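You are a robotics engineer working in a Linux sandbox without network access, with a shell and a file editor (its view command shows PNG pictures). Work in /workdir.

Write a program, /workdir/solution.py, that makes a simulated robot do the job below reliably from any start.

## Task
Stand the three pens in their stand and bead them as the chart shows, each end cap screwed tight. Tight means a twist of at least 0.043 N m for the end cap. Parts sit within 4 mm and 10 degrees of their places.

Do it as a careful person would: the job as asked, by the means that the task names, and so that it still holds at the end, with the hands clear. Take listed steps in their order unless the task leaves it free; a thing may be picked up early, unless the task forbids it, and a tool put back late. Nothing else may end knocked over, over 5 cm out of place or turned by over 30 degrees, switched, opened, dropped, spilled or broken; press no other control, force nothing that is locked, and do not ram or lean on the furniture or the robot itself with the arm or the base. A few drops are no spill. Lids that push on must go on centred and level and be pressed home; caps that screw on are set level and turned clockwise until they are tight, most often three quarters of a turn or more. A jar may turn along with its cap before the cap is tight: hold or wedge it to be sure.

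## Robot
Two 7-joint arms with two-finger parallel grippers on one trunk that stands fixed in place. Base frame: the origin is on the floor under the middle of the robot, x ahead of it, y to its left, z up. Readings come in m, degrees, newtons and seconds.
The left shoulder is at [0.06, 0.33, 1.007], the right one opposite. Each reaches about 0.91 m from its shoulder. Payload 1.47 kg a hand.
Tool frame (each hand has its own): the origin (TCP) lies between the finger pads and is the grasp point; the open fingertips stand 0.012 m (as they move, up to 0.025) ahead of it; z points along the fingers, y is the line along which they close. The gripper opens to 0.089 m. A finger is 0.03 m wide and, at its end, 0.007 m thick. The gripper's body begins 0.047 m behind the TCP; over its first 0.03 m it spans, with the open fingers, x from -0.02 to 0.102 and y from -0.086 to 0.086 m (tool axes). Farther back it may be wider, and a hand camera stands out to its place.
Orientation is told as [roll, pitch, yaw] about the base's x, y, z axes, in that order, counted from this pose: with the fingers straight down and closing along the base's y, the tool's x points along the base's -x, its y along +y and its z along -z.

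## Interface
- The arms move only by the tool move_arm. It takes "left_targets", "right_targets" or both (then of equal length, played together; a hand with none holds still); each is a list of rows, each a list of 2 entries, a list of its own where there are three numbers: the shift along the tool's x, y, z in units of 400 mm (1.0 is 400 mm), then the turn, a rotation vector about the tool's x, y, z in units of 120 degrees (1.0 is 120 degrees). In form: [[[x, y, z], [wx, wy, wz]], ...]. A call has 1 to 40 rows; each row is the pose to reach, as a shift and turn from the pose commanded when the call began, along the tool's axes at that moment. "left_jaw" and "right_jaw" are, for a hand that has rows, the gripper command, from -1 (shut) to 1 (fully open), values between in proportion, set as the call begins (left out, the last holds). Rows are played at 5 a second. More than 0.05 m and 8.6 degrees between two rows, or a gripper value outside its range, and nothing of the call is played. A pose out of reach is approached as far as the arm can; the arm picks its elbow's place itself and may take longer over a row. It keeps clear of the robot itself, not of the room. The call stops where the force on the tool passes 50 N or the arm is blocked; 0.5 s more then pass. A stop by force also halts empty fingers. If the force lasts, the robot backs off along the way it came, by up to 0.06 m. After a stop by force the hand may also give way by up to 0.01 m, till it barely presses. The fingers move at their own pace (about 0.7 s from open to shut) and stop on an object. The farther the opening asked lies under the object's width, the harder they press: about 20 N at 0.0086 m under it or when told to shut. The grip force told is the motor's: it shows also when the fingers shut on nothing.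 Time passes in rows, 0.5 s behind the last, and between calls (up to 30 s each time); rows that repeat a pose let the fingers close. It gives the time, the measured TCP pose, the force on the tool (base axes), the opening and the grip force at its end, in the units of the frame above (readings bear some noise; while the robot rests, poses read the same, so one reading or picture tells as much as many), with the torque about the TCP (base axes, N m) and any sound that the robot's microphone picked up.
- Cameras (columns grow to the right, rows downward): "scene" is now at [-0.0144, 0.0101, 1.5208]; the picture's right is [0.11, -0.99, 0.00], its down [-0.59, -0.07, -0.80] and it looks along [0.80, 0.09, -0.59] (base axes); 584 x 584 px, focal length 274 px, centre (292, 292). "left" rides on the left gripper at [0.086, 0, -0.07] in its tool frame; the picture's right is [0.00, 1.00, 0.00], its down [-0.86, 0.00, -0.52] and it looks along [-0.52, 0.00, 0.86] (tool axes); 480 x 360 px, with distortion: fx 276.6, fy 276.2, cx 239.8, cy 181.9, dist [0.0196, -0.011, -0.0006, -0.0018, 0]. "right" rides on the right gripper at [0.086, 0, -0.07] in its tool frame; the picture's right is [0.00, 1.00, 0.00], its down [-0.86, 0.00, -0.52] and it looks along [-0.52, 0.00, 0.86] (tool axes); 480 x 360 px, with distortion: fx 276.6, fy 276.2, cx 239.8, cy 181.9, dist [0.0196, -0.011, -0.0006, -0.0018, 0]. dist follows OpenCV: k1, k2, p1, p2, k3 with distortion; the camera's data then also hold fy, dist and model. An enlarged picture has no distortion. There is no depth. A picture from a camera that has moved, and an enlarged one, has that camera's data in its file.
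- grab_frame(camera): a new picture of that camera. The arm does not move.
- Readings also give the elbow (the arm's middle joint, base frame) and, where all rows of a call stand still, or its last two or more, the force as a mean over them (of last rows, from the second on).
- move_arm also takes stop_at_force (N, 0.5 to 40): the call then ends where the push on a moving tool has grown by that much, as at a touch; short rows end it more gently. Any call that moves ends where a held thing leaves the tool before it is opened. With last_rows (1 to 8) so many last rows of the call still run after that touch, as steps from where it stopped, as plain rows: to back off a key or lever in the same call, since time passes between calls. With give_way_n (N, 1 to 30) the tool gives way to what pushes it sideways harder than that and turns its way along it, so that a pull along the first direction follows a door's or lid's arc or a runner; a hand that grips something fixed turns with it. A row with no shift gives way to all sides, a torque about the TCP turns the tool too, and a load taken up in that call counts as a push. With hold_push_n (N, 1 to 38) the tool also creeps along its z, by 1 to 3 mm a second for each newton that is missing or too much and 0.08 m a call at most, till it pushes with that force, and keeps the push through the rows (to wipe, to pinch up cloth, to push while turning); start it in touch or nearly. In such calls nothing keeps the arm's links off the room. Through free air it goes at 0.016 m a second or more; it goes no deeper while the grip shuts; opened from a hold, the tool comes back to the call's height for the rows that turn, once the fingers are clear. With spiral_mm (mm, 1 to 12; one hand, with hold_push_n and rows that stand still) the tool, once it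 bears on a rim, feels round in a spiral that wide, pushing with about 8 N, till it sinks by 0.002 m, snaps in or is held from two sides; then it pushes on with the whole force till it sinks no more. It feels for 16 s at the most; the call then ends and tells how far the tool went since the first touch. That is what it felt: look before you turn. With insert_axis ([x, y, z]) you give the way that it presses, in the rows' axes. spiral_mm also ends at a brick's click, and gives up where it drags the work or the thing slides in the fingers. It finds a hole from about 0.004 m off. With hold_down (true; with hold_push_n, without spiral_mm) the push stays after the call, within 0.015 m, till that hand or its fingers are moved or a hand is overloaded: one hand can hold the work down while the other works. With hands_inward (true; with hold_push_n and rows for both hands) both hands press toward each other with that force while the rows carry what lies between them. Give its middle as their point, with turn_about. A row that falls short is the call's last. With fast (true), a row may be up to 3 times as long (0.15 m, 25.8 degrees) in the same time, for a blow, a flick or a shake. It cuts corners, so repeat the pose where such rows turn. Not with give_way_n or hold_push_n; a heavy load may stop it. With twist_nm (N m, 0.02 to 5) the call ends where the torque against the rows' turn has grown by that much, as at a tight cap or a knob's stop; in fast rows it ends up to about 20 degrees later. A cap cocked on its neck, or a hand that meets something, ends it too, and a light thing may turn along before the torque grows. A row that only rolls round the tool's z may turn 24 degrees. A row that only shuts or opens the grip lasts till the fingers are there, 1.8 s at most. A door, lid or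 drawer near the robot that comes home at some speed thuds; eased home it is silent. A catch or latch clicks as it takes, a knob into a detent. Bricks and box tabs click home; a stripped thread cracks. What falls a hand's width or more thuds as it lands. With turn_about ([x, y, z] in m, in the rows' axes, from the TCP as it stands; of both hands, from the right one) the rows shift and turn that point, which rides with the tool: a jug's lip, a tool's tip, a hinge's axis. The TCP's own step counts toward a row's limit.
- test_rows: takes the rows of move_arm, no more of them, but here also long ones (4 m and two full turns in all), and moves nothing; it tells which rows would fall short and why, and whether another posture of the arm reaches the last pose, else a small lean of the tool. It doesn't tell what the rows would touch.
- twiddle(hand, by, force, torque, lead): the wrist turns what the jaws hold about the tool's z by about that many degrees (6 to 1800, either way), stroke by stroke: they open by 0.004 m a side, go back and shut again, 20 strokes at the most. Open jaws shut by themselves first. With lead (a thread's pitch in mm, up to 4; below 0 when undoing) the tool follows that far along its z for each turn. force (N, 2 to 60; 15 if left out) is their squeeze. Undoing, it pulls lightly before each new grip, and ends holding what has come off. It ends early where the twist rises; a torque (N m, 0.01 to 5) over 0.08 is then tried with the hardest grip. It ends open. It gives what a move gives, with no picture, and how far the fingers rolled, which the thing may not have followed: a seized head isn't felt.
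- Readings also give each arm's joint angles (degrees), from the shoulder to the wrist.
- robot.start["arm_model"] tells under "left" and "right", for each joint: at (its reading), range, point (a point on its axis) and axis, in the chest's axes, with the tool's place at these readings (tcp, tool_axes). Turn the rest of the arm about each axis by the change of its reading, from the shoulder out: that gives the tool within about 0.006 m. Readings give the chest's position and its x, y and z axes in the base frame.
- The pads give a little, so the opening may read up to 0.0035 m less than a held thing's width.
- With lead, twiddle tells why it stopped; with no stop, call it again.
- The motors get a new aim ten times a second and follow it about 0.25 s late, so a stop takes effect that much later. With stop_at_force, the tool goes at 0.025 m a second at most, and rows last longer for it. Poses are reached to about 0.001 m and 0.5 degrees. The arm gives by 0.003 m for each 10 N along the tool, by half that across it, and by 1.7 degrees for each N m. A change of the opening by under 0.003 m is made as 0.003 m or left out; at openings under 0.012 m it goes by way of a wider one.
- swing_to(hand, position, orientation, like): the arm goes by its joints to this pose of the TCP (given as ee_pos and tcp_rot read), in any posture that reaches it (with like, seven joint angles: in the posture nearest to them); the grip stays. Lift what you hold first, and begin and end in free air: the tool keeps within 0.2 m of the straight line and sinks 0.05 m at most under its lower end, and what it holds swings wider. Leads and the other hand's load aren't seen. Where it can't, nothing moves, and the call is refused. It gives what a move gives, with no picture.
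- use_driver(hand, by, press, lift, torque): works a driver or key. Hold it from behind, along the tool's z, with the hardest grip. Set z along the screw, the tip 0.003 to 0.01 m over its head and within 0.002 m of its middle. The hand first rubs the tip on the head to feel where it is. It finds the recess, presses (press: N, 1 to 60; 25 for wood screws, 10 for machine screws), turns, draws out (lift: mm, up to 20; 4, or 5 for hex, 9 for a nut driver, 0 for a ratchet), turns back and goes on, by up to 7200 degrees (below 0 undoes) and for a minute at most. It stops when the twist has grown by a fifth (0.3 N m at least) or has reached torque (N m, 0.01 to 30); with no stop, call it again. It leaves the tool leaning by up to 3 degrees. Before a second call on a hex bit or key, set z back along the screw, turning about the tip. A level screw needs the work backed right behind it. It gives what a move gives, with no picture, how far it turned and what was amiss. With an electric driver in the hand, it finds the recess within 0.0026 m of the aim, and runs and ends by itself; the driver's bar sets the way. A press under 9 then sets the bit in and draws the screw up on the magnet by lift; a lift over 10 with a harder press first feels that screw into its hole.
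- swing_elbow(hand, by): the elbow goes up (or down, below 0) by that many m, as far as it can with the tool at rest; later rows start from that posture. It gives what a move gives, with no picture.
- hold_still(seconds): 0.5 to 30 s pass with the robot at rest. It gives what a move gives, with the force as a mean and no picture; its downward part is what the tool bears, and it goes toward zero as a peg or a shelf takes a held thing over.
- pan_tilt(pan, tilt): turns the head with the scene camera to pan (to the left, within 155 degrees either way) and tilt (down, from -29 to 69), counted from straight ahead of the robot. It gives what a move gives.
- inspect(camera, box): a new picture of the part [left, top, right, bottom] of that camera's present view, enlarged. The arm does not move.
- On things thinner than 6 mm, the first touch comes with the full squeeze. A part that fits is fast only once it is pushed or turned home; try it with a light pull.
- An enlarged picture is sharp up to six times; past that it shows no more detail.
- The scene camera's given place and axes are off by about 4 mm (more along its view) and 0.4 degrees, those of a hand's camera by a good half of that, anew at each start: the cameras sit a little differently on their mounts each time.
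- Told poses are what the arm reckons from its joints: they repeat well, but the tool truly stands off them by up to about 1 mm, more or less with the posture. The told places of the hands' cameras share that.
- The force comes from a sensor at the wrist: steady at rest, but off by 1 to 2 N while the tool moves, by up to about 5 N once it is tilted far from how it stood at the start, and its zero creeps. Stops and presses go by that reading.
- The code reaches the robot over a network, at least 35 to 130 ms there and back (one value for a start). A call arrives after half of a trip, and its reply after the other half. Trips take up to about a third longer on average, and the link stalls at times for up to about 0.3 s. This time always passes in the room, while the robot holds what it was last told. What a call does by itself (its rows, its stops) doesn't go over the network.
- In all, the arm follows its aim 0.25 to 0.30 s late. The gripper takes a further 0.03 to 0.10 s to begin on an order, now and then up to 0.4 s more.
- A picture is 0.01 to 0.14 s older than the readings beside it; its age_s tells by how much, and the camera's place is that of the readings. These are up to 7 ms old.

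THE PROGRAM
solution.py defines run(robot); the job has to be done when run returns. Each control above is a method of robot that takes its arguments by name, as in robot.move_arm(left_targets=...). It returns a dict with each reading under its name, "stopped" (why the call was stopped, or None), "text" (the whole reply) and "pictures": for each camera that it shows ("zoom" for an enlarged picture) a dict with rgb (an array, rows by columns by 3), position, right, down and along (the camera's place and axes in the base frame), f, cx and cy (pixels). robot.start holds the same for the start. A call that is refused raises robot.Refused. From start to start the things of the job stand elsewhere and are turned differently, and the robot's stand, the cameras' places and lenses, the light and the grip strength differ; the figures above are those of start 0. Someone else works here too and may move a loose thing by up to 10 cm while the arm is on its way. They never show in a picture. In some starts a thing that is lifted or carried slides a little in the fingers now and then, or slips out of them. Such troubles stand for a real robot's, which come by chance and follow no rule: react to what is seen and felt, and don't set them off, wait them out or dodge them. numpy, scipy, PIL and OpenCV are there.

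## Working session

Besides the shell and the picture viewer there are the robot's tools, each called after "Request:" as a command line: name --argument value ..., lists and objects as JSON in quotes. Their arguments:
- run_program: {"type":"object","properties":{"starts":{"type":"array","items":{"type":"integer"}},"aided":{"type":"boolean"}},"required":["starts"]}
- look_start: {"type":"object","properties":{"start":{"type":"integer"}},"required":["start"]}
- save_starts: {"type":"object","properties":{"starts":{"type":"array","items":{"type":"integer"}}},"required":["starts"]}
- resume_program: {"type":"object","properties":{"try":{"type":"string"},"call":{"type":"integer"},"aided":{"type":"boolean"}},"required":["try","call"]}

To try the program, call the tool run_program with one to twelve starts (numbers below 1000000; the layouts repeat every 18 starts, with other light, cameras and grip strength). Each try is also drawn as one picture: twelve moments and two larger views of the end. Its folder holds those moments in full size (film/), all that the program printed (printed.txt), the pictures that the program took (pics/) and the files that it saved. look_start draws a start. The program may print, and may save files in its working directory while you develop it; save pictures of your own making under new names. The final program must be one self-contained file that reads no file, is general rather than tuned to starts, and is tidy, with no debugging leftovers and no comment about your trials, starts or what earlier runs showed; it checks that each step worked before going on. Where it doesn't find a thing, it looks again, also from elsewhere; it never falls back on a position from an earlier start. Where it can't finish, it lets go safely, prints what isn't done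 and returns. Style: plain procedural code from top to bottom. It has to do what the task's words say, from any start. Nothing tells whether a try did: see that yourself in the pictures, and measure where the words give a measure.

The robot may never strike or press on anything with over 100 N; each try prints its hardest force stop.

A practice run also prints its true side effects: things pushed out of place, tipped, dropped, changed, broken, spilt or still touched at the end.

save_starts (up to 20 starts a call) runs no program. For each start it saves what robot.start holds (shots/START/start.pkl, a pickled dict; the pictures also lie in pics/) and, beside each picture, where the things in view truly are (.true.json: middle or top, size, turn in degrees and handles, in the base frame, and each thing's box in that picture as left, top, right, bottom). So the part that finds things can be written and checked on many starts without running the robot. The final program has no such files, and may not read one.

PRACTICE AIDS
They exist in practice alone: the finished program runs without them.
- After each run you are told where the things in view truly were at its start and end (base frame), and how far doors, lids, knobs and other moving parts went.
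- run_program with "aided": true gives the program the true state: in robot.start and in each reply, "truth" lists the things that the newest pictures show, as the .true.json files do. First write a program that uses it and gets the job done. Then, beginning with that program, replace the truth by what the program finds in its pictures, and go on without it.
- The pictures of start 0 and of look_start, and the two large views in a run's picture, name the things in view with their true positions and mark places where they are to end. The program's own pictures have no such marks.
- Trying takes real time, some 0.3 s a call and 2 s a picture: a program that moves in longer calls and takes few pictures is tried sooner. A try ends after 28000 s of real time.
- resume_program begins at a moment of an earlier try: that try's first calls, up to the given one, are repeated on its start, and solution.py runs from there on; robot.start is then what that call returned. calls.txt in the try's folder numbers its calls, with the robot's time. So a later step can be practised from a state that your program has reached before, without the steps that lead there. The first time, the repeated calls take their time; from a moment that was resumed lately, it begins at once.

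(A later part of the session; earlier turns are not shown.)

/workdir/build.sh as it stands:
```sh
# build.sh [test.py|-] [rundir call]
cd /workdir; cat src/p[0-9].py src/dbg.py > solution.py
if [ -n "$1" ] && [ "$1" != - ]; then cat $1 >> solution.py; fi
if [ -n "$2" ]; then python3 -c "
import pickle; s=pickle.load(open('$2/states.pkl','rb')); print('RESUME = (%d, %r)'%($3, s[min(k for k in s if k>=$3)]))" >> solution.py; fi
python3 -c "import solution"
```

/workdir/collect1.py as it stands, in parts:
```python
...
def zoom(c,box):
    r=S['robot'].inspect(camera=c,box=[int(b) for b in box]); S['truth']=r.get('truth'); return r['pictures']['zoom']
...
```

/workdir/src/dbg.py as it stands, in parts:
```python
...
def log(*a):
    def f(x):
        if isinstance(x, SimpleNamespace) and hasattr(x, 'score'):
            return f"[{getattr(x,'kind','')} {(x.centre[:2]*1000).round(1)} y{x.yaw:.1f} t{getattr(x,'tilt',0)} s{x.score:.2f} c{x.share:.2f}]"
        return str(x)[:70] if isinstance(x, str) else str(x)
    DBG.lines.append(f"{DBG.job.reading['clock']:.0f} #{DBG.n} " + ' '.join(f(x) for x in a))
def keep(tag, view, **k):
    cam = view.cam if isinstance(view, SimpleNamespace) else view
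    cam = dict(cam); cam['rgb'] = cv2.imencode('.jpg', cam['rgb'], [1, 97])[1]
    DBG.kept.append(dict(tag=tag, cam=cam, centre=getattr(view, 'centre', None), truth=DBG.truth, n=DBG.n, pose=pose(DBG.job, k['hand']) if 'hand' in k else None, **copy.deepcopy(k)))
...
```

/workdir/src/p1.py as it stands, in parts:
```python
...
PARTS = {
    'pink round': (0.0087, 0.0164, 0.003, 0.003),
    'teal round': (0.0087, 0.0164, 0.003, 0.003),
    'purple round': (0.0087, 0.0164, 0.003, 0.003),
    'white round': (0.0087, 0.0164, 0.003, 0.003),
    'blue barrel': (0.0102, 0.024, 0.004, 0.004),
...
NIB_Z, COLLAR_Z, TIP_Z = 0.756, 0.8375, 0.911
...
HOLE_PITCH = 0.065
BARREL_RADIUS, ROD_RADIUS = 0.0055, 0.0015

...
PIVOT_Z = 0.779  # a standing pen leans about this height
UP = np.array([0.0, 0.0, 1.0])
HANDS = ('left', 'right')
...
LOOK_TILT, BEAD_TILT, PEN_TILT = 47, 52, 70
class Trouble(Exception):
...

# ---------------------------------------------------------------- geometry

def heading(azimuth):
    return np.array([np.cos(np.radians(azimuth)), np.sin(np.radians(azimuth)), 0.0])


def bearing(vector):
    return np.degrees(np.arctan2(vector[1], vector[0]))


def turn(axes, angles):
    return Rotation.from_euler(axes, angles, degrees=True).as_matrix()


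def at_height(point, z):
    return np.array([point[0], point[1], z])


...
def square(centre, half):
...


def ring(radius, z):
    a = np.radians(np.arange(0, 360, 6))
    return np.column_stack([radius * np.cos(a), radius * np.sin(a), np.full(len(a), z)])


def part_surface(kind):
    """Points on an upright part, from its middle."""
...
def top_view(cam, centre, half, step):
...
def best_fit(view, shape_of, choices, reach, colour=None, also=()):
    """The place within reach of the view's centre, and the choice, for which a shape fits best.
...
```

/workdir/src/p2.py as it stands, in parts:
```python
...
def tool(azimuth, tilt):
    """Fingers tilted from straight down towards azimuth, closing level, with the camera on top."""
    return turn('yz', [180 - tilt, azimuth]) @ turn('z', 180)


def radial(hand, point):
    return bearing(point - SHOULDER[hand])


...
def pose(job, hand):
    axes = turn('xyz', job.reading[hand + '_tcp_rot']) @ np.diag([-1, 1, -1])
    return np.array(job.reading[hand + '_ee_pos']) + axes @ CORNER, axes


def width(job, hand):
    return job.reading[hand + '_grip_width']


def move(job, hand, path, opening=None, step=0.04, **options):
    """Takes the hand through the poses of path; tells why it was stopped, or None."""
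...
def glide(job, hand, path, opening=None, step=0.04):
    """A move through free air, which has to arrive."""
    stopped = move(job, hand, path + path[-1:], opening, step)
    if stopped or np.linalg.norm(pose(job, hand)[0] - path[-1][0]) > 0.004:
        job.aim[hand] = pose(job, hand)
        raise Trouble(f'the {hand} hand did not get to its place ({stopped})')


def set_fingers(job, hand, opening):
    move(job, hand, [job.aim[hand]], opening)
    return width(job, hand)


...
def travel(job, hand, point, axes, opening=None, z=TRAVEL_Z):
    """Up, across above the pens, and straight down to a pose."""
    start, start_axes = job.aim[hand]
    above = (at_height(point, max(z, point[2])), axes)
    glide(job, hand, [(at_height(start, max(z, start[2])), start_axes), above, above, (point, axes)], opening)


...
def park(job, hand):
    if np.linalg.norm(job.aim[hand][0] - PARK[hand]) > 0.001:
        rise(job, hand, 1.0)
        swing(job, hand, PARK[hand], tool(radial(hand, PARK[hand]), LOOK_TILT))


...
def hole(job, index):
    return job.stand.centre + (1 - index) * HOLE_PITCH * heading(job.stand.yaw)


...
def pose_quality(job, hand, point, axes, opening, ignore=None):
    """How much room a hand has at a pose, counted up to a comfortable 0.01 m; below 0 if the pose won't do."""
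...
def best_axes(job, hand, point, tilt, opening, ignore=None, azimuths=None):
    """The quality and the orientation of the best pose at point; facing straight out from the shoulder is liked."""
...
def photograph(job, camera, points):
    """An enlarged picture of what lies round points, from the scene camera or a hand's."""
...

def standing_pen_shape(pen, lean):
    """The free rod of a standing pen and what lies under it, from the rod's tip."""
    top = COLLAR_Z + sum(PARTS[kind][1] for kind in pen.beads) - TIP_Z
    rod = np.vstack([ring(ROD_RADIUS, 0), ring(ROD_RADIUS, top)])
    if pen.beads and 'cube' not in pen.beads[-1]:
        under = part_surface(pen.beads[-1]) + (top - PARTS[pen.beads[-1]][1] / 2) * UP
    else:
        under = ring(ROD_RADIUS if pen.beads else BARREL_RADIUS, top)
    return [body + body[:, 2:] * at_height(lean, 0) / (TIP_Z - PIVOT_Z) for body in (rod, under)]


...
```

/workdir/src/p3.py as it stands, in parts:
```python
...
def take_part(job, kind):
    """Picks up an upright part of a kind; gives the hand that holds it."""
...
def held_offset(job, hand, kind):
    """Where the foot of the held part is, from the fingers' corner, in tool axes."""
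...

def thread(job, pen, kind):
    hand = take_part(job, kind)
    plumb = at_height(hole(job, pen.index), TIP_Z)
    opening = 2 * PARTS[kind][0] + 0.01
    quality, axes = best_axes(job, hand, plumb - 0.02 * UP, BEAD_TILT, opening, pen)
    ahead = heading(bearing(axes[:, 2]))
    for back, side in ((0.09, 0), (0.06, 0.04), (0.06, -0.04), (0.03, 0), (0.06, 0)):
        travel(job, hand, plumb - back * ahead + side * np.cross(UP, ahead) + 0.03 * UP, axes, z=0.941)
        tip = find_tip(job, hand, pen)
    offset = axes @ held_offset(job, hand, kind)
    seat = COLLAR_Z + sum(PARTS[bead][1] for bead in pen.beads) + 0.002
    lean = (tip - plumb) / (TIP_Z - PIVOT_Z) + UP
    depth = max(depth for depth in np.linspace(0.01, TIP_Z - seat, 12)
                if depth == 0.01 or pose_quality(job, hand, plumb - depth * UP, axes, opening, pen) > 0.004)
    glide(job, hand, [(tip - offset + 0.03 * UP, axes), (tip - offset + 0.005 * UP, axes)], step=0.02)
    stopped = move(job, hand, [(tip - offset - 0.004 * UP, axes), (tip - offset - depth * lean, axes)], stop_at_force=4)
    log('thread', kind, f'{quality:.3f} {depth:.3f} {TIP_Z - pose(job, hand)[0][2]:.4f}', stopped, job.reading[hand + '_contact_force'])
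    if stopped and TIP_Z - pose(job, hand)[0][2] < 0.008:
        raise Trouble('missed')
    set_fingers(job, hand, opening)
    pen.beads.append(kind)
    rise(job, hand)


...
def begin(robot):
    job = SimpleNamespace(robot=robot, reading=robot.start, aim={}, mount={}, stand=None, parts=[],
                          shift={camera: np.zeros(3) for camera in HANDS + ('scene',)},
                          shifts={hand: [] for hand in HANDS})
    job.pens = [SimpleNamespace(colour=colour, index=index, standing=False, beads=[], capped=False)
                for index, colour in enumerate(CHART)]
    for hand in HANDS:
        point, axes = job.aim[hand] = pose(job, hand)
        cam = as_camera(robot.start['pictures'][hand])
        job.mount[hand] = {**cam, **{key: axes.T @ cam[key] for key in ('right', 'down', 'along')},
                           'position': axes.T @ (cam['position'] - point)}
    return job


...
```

View /workdir/pics/m.png

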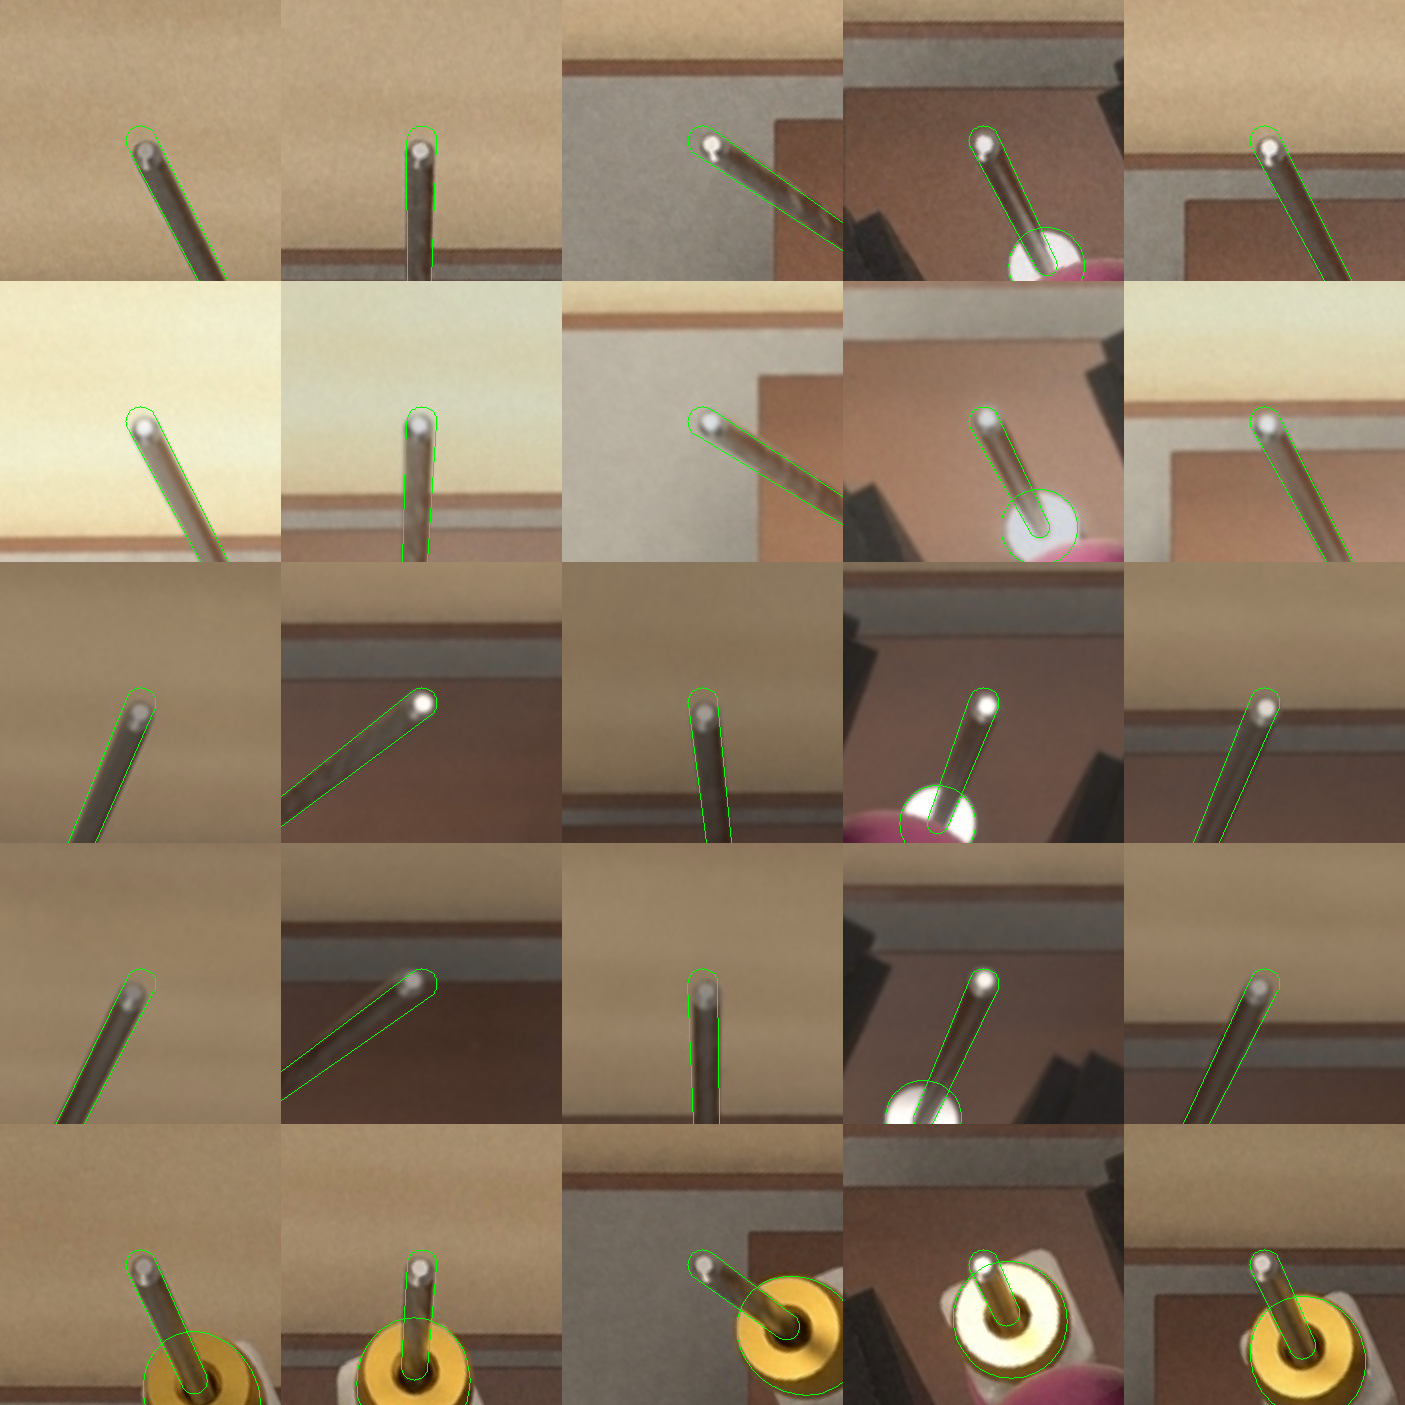

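```bash
cd /workdir; python3 - <<'E'
s=open('src/p2.py').read()
i=s.index('def standing_pen_shape')
s=s[:i]+'''def stack_top(pen):
    return COLLAR_Z + sum(PARTS[kind][1] for kind in pen.parts)


def leaning(body, lean):
    """A body on a standing pen whose tip is off plumb by lean."""
    return body + body[:, 2:] * lean / (TIP_Z - PIVOT_Z)


def rod_shape(pen, lean):
    """The free end of a standing pen's rod, from its tip, and the top bead if little of the rod shows."""
    free = TIP_Z - stack_top(pen)
    bodies = [np.vstack([ring(ROD_RADIUS, -0.002), ring(ROD_RADIUS, -min(free, 0.05))])]
    if free < 0.012:
        bodies.append(part_surface(pen.parts[-1]) - (free + PARTS[pen.parts[-1]][1] / 2) * UP)
    return [leaning(body, lean) for body in bodies]


def peer(job, hand, pen, axes, side):
    """A picture of a standing pen from in front and from one side."""
    plumb = at_height(hole(job, pen.index), TIP_Z)
    point = plumb + turn('z', bearing(axes[:, 2])) @ [-0.06, 0.04 * side, 0.033]
    travel(job, hand, point, axes, z=point[2])
    return photograph(job, hand, square(plumb - 0.01 * UP, 0.03))


def find_tip(job, hand, pen, axes):
    """Measures where the tip of a standing pen's rod is: where its lines in two pictures cross."""
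    cams = [peer(job, hand, pen, axes, side) for side in (1, -1)]
    tip = plumb = at_height(hole(job, pen.index), TIP_Z)
    for cam in cams:
        keep('tip', cam, pen=pen, plumb=plumb, hand=hand)
    lean = np.zeros(3)
    for step, reach, spread in ((0.0004, 0.015, 0.003), (0.0002, 0.003, 0.001)):
        first, second = (top_view(cam, tip, 0.024 + reach, step) for cam in cams)
        leans = [lean + spread * np.array([x, y, 0]) for x in (-1, 0, 1) for y in (-1, 0, 1)]
        found = best_fit(first, lambda lean: rod_shape(pen, lean), leans, reach, also=[second])
        tip, lean = found.centre, found.yaw
    log('tip', pen.colour, len(pen.parts), ((tip - plumb)[:2] * 1000).round(1), (lean[:2] * 1000).round(), f'{found.score:.2f}')
    if found.score < 0.33:
        raise Trouble(f'the tip of the {pen.colour} pen is not where it was')
    return tip
'''
open('src/p2.py','w').write(s)
s=open('src/p1.py').read().replace("0.0055, 0.0015","0.0055, 0.0014"); open('src/p1.py','w').write(s)
s=open('src/p3.py').read().replace('pen.beads','pen.parts').replace('beads=[]','parts=[]')
i=s.index('def thread'); j=s.index('# ------',i)
s=s[:i]+'''def lower_onto_rod(job, hand, pen, kind, axes, depth):
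    """Lowers the held part over a rod's tip, by depth at the most; gives how far it went."""
    for attempt in range(6):
        tip = find_tip(job, hand, pen, axes)
        aim = tip - axes @ held_offset(job, hand, kind) + (attempt > 1) * 0.001 * heading(90 * attempt)
        glide(job, hand, [(aim + 0.025 * UP, axes), (aim + 0.025 * UP, axes), (aim + 0.004 * UP, axes)], step=0.02)
        lag = at_height(aim - pose(job, hand)[0], 0)
        down = -leaning(UP[None], tip - at_height(hole(job, pen.index), TIP_Z))[0]
        path = [(aim + lag + way * down, axes) for way in (-0.003, depth)]
        stopped = move(job, hand, path, stop_at_force=4)
        sunk = TIP_Z - pose(job, hand)[0][2]
        log('lower', kind, f'{depth:.4f} {sunk:.4f}', (lag[:2] * 1000).round(1), ((aim + sunk * down - pose(job, hand)[0])[:2] * 1000).round(1), bool(stopped), job.reading[hand + '_contact_force'])
        if sunk > min(depth - 0.004, 0.006):
            return sunk
    raise Trouble(f'the {kind} does not go onto the {pen.colour} pen')


def thread(job, pen, kind):
    hand = take_part(job, kind)
    plumb = at_height(hole(job, pen.index), TIP_Z)
    opening = 2 * PARTS[kind][0] + 0.01
    quality, axes = best_axes(job, hand, plumb - 0.02 * UP, BEAD_TILT, opening, pen)
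    depth = max(depth for depth in np.linspace(0.01, TIP_Z - stack_top(pen) - 0.002, 12)
                if depth == 0.01 or pose_quality(job, hand, plumb - depth * UP, axes, opening, pen) > 0.004)
    lower_onto_rod(job, hand, pen, kind, axes, depth)
    set_fingers(job, hand, opening)
    pen.parts.append(kind)
    keep('stack', peer(job, hand, pen, axes, 0), pen=pen, plumb=plumb, hand=hand)


'''+s[j:]
open('src/p3.py','w').write(s)
E
cat > dev/x_hold.py <<'E'

def TEST(job):
    for p in job.pens: p.parts = p.beads
    pen = job.pens[0]; R = job.robot
    for h in HANDS: park(job, h)
    P = hole(job, 0); G = np.array([0.015, 0, -0.008])
    def show(h): print(h, np.round(job.reading[h+'_joint angles']).astype(int), np.round(job.reading[h+'_elbow'],2), job.reading[h+'_contact_force'], ((pose(job,h)[0]-job.aim[h][0])*1000).round(1), width(job,h))
    h, c = 'right', 'left'
    axes = tool(radial(h, P) - 5, 72); point = at_height(P, 0.812) - axes @ G
    print(pose_quality(job, h, point, axes, 0.025, pen))
    travel(job, h, point - 0.05 * axes[:, 2], axes, 0.025); glide(job, h, [(point, axes)], step=0.015); show(h)
    set_fingers(job, h, 0); show(h)
    for tilt in (35, 40, 45):
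        a = radial(c, P); top = at_height(P, 0.9056)
        travel(job, c, top + 0.05 * UP, tool(a - 30, tilt), 0.022)
        stop = move(job, c, [(top, tool(a - 30, tilt))], stop_at_force=5); show(c)
        for b in (0, 20, 35):
            stop = move(job, c, [(top, tool(a + b, tilt))], stop_at_force=6); show(c); print('  ', tilt, b, stop, job.reading[h+'_contact_force'], [k for k in job.reading['text'].split('\n') if 'clear' in k or 'short' in k])
        if tilt == 40: keep('s', photograph(job, 'scene', square(top, 0.15)))
E
sh build.sh dev/x_hold.py runs/019_start42 203; sed -n 200,205p runs/019_start42/calls.txt
```

```text
200 309.1 s move_arm
201 310.8 s move_arm
202 311.8 s move_arm
203 313.0 s move_arm
204 314.2 s move_arm
205 316.4 s swing_to
```

Request:
resume_program --try "runs/019_start42" --call 203

```text
start 42: the program ran to its end; ended at 355 s after 21 calls; force stops 0; side effects: pen pink is still touched; picture: runs/020_start42/film.png
truly, at the start (base frame, m): pen stand middle [0.798, -0.068, 0.771], turned -90.0 degrees; pink pen middle [0.753, 0.212, 0.771], turned 0.0 degrees; pink round bead middle [0.732, -0.412, 0.758], turned 65.0 degrees; gold spacer bead middle [0.612, 0.141, 0.754], turned -163.0 degrees; white cube bead middle [0.621, -0.383, 0.757], turned -90.0 degrees; gold spacer bead middle [0.699, -0.19, 0.754], turned 112.0 degrees; pink round bead middle [0.657, 0.181, 0.758], turned 13.0 degrees; teal pen middle [0.797, 0.212, 0.771], turned 0.0 degrees; gold spacer bead middle [0.615, -0.196, 0.754], turned -76.0 degrees; teal round bead middle [0.537, 0.139, 0.748], turned 18.0 degrees; yellow cube bead middle [0.673, -0.383, 0.757], turned -90.0 degrees; white round bead middle [0.654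, -0.184, 0.758], turned 146.0 degrees; gold spacer bead middle [0.743, -0.197, 0.754], turned 178.0 degrees; purple pen middle [0.709, 0.212, 0.771], turned 0.0 degrees; purple round bead middle [0.673, -0.333, 0.758], turned -90.0 degrees; blue barrel bead middle [0.621, -0.333, 0.762], turned -90.0 degrees
truly, at the end (base frame, m): pen stand middle [0.798, -0.068, 0.771], turned -90.0 degrees; pink pen middle [0.797, -0.003, 0.833], turned -36.0 degrees; pink round bead middle [0.797, -0.003, 0.896], turned 96.0 degrees; gold spacer bead middle [0.612, 0.141, 0.754], turned -163.0 degrees; white cube bead middle [0.798, -0.003, 0.871], turned -66.0 degrees; gold spacer bead middle [0.797, -0.003, 0.883], turned 132.0 degrees; pink round bead middle [0.798, -0.003, 0.846], turned 3.0 degrees; teal pen middle [0.8, -0.068, 0.833], turned -45.0 degrees; gold spacer bead middle [0.615, -0.196, 0.754], turned -76.0 degrees; teal round bead middle [0.537, 0.139, 0.748], turned 18.0 degrees; white round bead middle [0.654, -0.184, 0.758], turned 146.0 degrees; gold spacer bead middle [0.743, -0.197, 0.754], turned 178.0 degrees; purple pen middle [0.798, -0.132, 0.833], turned -45.0 degrees; white round bead middle [0.603, 0.31, 0.758], turned -3.0 degrees; gold spacer bead middle [0.797, -0.003, 0.859], turned -85.0 degrees; end cap middle [0.723, 0.021, 0.757], turned -104.0 degrees
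0.0032620163005731007
right [-133  -74  142   83    3  -38   36] [ 0.28 -0.14  1.05] [0.6, -0.3, 1.9] [0.4 0.  0.1] 0.024
right [-133  -74  142   83    3  -38   36] [ 0.28 -0.14  1.05] [0.7, -0.1, 1.9] [ 0.4 -0.1  0. ] 0.0109
left [ 10  58  22  50   3  45 -38] [0.33 0.26 1.12] [-0.6, -0.1, -0.3] [ 0.2 -0.5  0. ] 0.0224
left [23 50  2 62 -2 32  1] [0.3  0.23 1.15] [-0.3, -0.2, -0.3] [-0.   0.1  0.8] 0.0224
   35 0 None [0.8, -0.1, 1.9] []
left [ 34  53 -12  58  -6  38  28] [0.29 0.19 1.14] [-0.2, 0.1, -0.2] [ 0.6 -0.4  1. ] 0.0224
   35 20 None [1.0, -0.3, 2.2] []
left [ 37  60 -20  45  -7  49  45] [0.29 0.18 1.11] [0.0, 0.2, 0.1] [0.5 0.4 0.2] 0.0224
   35 35 None [0.8, -0.4, 2.0] []
left [  7  54  24  60   8  36 -44] [0.32 0.28 1.14] [-0.1, -0.4, 0.1] [ 0.1 -0.1  0.1] 0.0224
left [26 47 -2 71  3 22 -2] [0.29 0.22 1.17] [-0.8, -0.1, 0.3] [ 0.2 -0.6  0.2] 0.0224
   40 0 None [1.2, -0.1, 2.0] []
left [ 40  51 -22  66  -1  28  28] [0.27 0.18 1.15] [0.0, 0.0, 0.0] [ 0.4 -0.9 -0. ] 0.0224
   40 20 None [1.0, -0.3, 1.9] []
left [ 45  58 -31  56  -2  40  46] [0.27 0.16 1.13] [-0.1, 0.0, 0.3] [-0.  -0.8  0.3] 0.0224
   40 35 None [0.8, -0.3, 2.2] []
left [  4  52  27  68  14  28 -50] [0.32 0.29 1.15] [-0.4, 0.2, 0.0] [ 0.1 -0.4 -0.6] 0.0224
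left [29 46 -6 77 11 12 -7] [0.28 0.22 1.17] [-0.4, 0.1, -0.4] [-0.   0.8 -0.4] 0.0224
   45 0 None [0.8, -0.4, 2.0] []
left [ 48  51 -32  74   8  19  24] [0.25 0.16 1.16] [-0.2, -0.3, 0.2] [0.4 0.2 0.1] 0.0224
   45 20 None [1.3, -0.2, 1.9] []
left [ 54  59 -44  63   8  33  45] [0.25 0.13 1.12] [0.1, -0.5, 0.3] [ 0.3 -0.5  0.1] 0.0224
   45 35 None [1.0, -0.2, 1.8] []
elbow -0.3361
```

```bash
cd /workdir; cat runs/020_start42/moves.txt | head -8; python3 - <<'E'
import cv2,glob
f=sorted(glob.glob('/workdir/runs/020_start42/film/*')); print([x.split('/')[-1] for x in f])
a=cv2.imread(glob.glob('/workdir/runs/020_start42/pics/*zoom.png')[0]); b=cv2.imread('/workdir/runs/020_start42/film.png'); print(b.shape)
b=b[-b.shape[0]*4//10:]; b=cv2.resize(b,(b.shape[1]*584//b.shape[0],584))
import numpy as np; cv2.imwrite('/workdir/pics/m.png',np.hstack([a,b]))
E
```

```text
#204 314 move_ right [ 0.788 -0.007  1.027] q[ 49  42 -32  78  50  17 -32] e[ 0.23 -0.18  1.2 ] F[0.8, -0.2, 1.5] w0.0269
#205 316 swing right [ 0.567 -0.369  1.028] q[  1 -17  -6 147  -8   3   6] e[ 0.02 -0.34  1.3 ] F[1.2, 0.4, 1.7] w0.0269
#206 321 move_ right [ 0.738 -0.023  0.832] q[-127  -66  142   99    4  -46   35] e[ 0.26 -0.12  1.09] F[1.0, -0.3, 1.7] w0.024
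#207 322 move_ right [ 0.784 -0.008  0.817] q[-133  -74  142   83    3  -38   36] e[ 0.28 -0.14  1.05] F[0.6, -0.3, 1.9] w0.024
#208 324 move_ right [ 0.784 -0.008  0.817] q[-133  -74  142   83    3  -38   36] e[ 0.28 -0.14  1.05] F[0.7, -0.1, 1.9] w0.0109
#209 328 move_ left [ 0.798 -0.001  0.984] q[ 12  58  21  41   2  53 -37] e[0.33 0.26 1.12] F[-0.3, 0.1, -0.3] w0.0224
#210 331 move_ left [ 0.798 -0.001  0.935] q[ 10  58  22  50   3  45 -38] e[0.33 0.26 1.12] F[-0.6, -0.1, -0.3] w0.0224
#211 332 move_ left [ 0.797 -0.001  0.936] q[23 50  2 62 -2 32  1] e[0.3  0.23 1.15] F[-0.3, -0.2, -0.3] w0.0224
['00_0s.png', '01_23s.png', '02_48s.png', '03_68s.png', '04_94s.png', '05_110s.png', '06_137s.png', '07_164s.png', '08_204s.png', '09_242s.png', '10_305s.png', '11_355s.png']
(1000, 1280, 3)
```

View /workdir/pics/m.png

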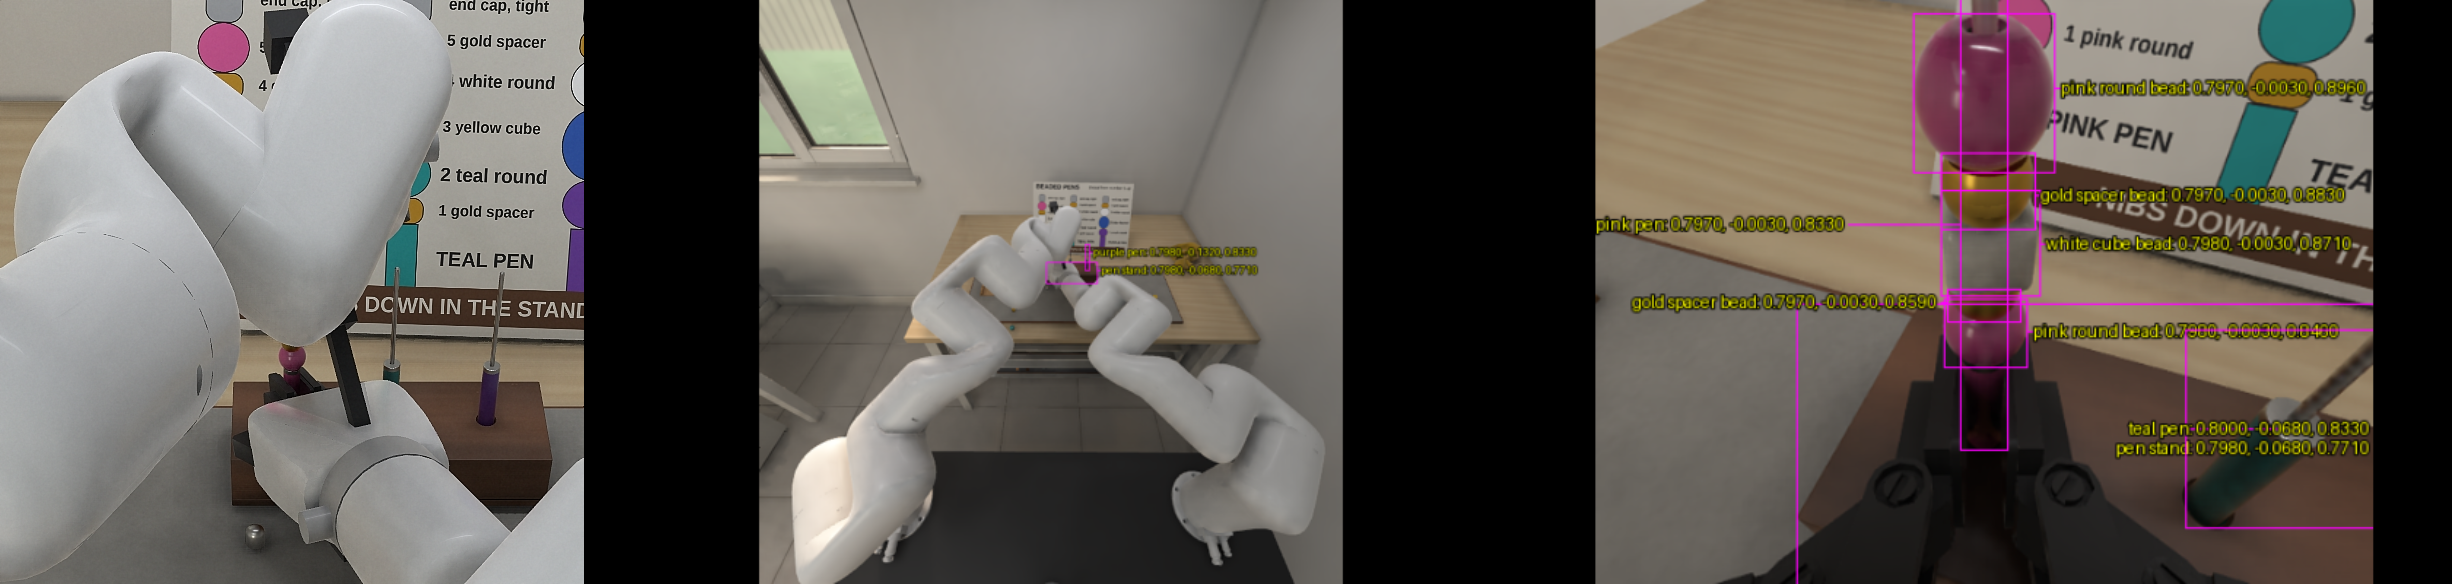

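```bash
cd /workdir; ls; cat build.sh; wc -l src/*.py; cat src/p1.py
```

```text
build.sh
collect1.py
dev
exp.py
kin.py
lib0.py
lib1.py
mont.py
ortho.py
pics
runs
shots
solution.py
src
start0
tab.py
# build.sh [test.py|-] [rundir call]
cd /workdir; cat src/p[0-9].py src/dbg.py > solution.py
if [ -n "$1" ] && [ "$1" != - ]; then cat $1 >> solution.py; fi
if [ -n "$2" ]; then python3 -c "
import pickle; s=pickle.load(open('$2/states.pkl','rb')); print('RESUME = (%d, %r)'%($3, s[min(k for k in s if k>=$3)]))" >> solution.py; fi
python3 -c "import solution"
   50 src/dbg.py
  211 src/p1.py
  364 src/p2.py
  260 src/p3.py
  885 total
"""Stands three pens in their stand, beads them as the chart shows and screws the end caps tight."""
from types import SimpleNamespace

import cv2
import numpy as np
from scipy.optimize import least_squares
from scipy.spatial.transform import Rotation

# The chart: pens from left to right, each with its beads in threading order.
CHART = {
    'pink': ['pink round', 'gold spacer', 'white cube', 'gold spacer', 'pink round'],
    'teal': ['gold spacer', 'teal round', 'yellow cube', 'white round', 'gold spacer'],
    'purple': ['purple round', 'blue barrel', 'white round', 'gold spacer'],
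}
HUES = {'pink': 333, 'teal': 178, 'purple': 272, 'blue': 222, 'gold': 46, 'yellow': 46, 'brown': 16}

# Lengths are in m, angles in degrees. Parts: radius, height, radius of the foot and of the top.
PARTS = {
    'pink round': (0.0087, 0.0164, 0.003, 0.003),
    'teal round': (0.0087, 0.0164, 0.003, 0.003),
    'purple round': (0.0087, 0.0164, 0.003, 0.003),
    'white round': (0.0087, 0.0164, 0.003, 0.003),
    'blue barrel': (0.0102, 0.024, 0.004, 0.004),
    'gold spacer': (0.0066, 0.009, 0.0056, 0.0056),
    'yellow cube': (0.0075, 0.015, 0.0075, 0.0075),
    'white cube': (0.0075, 0.015, 0.0075, 0.0075),
    'end cap': (0.0064, 0.014, 0.0064, 0.0),
}
TABLE_Z, MAT_Z, STAND_Z, RACK_Z = 0.74, 0.75, 0.792, 0.7713
NIB_Z, COLLAR_Z, TIP_Z = 0.756, 0.8375, 0.911
MAT_HALF = np.array([0.385, 0.15, 0.005])
STAND_HALF = np.array([0.105, 0.04, 0.021])
HOLE_PITCH = 0.065
BARREL_RADIUS, ROD_RADIUS = 0.0055, 0.0014

RACK_HALF = np.array([0.04, 0.072])
PIVOT_Z = 0.779  # a standing pen leans about this height

UP = np.array([0.0, 0.0, 1.0])
HANDS = ('left', 'right')
SHOULDER = {'left': np.array([0.06, 0.33, 1.007]), 'right': np.array([0.06, -0.33, 1.007])}
PARK = {'left': np.array([0.545, 0.53, 1.0]), 'right': np.array([0.575, -0.37, 1.0])}
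ARM_SPAN = 0.645  # shoulder to wrist
# A hand's pose is its orientation and the place of the fingers' lower corner, given here in the tool frame.
CORNER = np.array([-0.015, 0.0, 0.025])
LOOK_OPENING = 0.05
PAD_CORNER = np.array([-0.0158, 0.0, 0.0223])  # as it shows at that opening
TRAVEL_Z = 0.955
LOOK_TILT, BEAD_TILT, PEN_TILT = 47, 52, 70


class Trouble(Exception):
    """A step did not work."""


# ---------------------------------------------------------------- geometry

def heading(azimuth):
    return np.array([np.cos(np.radians(azimuth)), np.sin(np.radians(azimuth)), 0.0])


def bearing(vector):
    return np.degrees(np.arctan2(vector[1], vector[0]))


def turn(axes, angles):
    return Rotation.from_euler(axes, angles, degrees=True).as_matrix()


def at_height(point, z):
    return np.array([point[0], point[1], z])


def apart(a, b):
    """Level distance between two points."""
    return np.linalg.norm((np.asarray(a) - b)[..., :2], axis=-1)


def square(centre, half):
    return centre + np.resize(half, 3) * np.array([[1, 1, 0], [1, -1, 0], [-1, -1, 0], [-1, 1, 0]])


def ring(radius, z):
    a = np.radians(np.arange(0, 360, 6))
    return np.column_stack([radius * np.cos(a), radius * np.sin(a), np.full(len(a), z)])


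def part_surface(kind):
    """Points on an upright part, from its middle."""
    radius, height, foot, top = PARTS[kind]
    h, a = np.meshgrid(np.sin(np.linspace(-np.pi / 2, np.pi / 2, 21)), np.radians(np.arange(0, 360, 5)))
    if 'cube' in kind:
        r = radius * (1 - 0.12 * h ** 24) / (np.cos(a) ** 12 + np.sin(a) ** 12) ** (1 / 12)
    else:
        r = np.sqrt(np.abs(radius ** 2 - (radius ** 2 - np.where(h < 0, foot, top) ** 2) * h * h))
    return np.column_stack([(r * np.cos(a)).ravel(), (r * np.sin(a)).ravel(), h.ravel() * height / 2])


def slab_shape(half, yaw):
    """A slab and its top face, from the middle of that face."""
    top = square(0, half) @ turn('z', yaw).T
    return [top, np.vstack([top, top - 2 * half[2] * UP])]


def stand_shape(yaw):
    return slab_shape(STAND_HALF, yaw) + [ring(0.0068, 0) + k * HOLE_PITCH * heading(yaw) for k in (-1, 0, 1)]


def pen_shape(axes):
    """Barrel and rod of a pen, from the top of its collar; the rod runs along the z of axes."""
    barrel = np.vstack([ring(BARREL_RADIUS, 0), ring(BARREL_RADIUS, -0.071), [[0, 0, NIB_Z - COLLAR_Z]]])
    rod = np.vstack([ring(ROD_RADIUS, 0), ring(ROD_RADIUS, TIP_Z - COLLAR_Z)])
    return [barrel @ axes.T, rod @ axes.T]


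# ---------------------------------------------------------------- reading pictures

def project(cam, points):
    d = np.asarray(points) - cam['position']
    depth = d @ cam['along']
    return np.stack([cam['cx'] + cam['f'] * (d @ cam['right']) / depth,
                     cam['cy'] + cam['f'] * (d @ cam['down']) / depth], -1)


def onto_level(cam, points, z):
    """Where the camera's rays through points meet the height z."""
    d = points - cam['position']
    return cam['position'] + d * (z - cam['position'][2]) / d[..., 2:]


def sample(image, pixels):
    return cv2.remap(np.float32(image), np.float32(pixels), None, cv2.INTER_LINEAR, borderMode=cv2.BORDER_REPLICATE)


def top_view(cam, centre, half, step):
    """The picture redrawn on a level rectangle; edges holds a tensor in which clear edges count alike."""
    x, y = (np.arange(-cells, cells + 1) * step for cells in np.round(np.resize(half, 2) / step))
    points = centre + np.stack(np.broadcast_arrays(x[:, None], y, 0.0), -1)
    pixels = project(cam, points)
    seen = np.abs(2 * pixels / cam['rgb'].shape[1::-1] - 1).max(2) < 0.99
    rgb = sample(cam['rgb'], pixels)
    dx, dy = np.gradient(cv2.GaussianBlur(np.log(rgb + 15), (0, 0), 1.2), axis=(0, 1))
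    tensor = np.stack([(dx * dx).sum(2), (dx * dy).sum(2), (dy * dy).sum(2)])
    strength = np.sqrt(tensor[0] + tensor[2])
    edges = tensor * seen / (strength * (strength + 0.05) + 1e-9)
    return SimpleNamespace(cam=cam, centre=centre, step=step, points=points, rgb=rgb, seen=seen, edges=edges)


def tint(rgb, name):
    """How strongly colours show the colour that name begins with, from 0 to 1."""
    hsv = cv2.cvtColor(np.float32(rgb).reshape(-1, 1, 3), cv2.COLOR_RGB2HSV).reshape(np.shape(rgb))
    hue = HUES.get(name.split()[0])
    if hue is None:
        return np.clip((0.4 - hsv[..., 1]) / 0.15, 0, 1)
    off = np.abs((hsv[..., 0] - hue + 180) % 360 - 180)
    return np.clip((26 - off) / 10, 0, 1) * np.clip((hsv[..., 1] - 0.25) / 0.2, 0, 1)


def hull(view, body):
    """Outline in the view's cells of a convex body, given as points from the view's centre."""
    flat = onto_level(view.cam, view.centre + body, view.centre[2]) - view.centre
    return cv2.convexHull(np.float32(flat[:, :2] / view.step))[:, 0]


def edge_match(view, shape):
    """For each place in the view, how well edges follow the outlines of the shape's bodies."""
    spots, normals = [], []
    for body in shape:
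        line = hull(view, body)
        line = np.vstack([line, line[:1]])
        way = np.r_[0, np.cumsum(np.linalg.norm(np.diff(line, axis=0), axis=1))]
        even = np.column_stack([np.interp(np.arange(0, way[-1], 0.5), way, line[:, k]) for k in (0, 1)])
        along = np.roll(even, -2, 0) - np.roll(even, 2, 0)
        spots.append(even)
        normals.append(along[:, ::-1] * [1, -1] / np.linalg.norm(along, axis=1)[:, None])
    spots, (nx, ny) = np.round(np.vstack(spots)).astype(int), np.vstack(normals).T
    low, high = np.minimum(spots.min(0), 0), np.maximum(spots.max(0), 0)
    score = 0
    for edges, weight in zip(view.edges, (1.5 * nx * nx - 0.5, 3 * nx * ny, 1.5 * ny * ny - 0.5)):
        kernel = np.zeros(high - low + 1, np.float32)
        np.add.at(kernel, tuple((spots - low).T), weight / len(spots))
        score = score + cv2.filter2D(edges, -1, kernel, anchor=(-low[1], -low[0]), borderType=cv2.BORDER_CONSTANT)
    return score


def area_mean(view, image, body):
    """For each place in the view, the mean of image over what the body would cover."""
    line = np.round(hull(view, body)).astype(np.int32)
    low, high = np.minimum(line.min(0), 0), np.maximum(line.max(0), 0)
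    kernel = cv2.fillConvexPoly(np.zeros(high - low + 1, np.float32), (line - low)[:, ::-1].copy(), 1)
    return cv2.filter2D(np.float32(image), -1, kernel / kernel.sum(), anchor=(-low[1], -low[0]))


def best_fit(view, shape_of, choices, reach, colour=None, also=()):
    """The place within reach of the view's centre, and the choice, for which a shape fits best.

    Views in also show the same square from elsewhere and count as well.
    """
    off = apart(view.points, view.centre) / reach
    weight = (off < 1) * (1 - 0.03 * off)
    tinted = tint(view.rgb, colour) if colour else None
    best = SimpleNamespace(score=-1)
    for choice in choices:
        shape = shape_of(choice)
        share = area_mean(view, tinted, shape[0]) if colour else np.ones(off.shape)
        score = np.mean([edge_match(each, shape) for each in (view, *also)], 0)
        score *= np.minimum(2 * share + 0.3, 1) * weight
        cell = np.unravel_index(score.argmax(), score.shape)
        if score[cell] > best.score:
            best = SimpleNamespace(score=score[cell], centre=view.points[cell], yaw=choice, share=share[cell])
    return best
```

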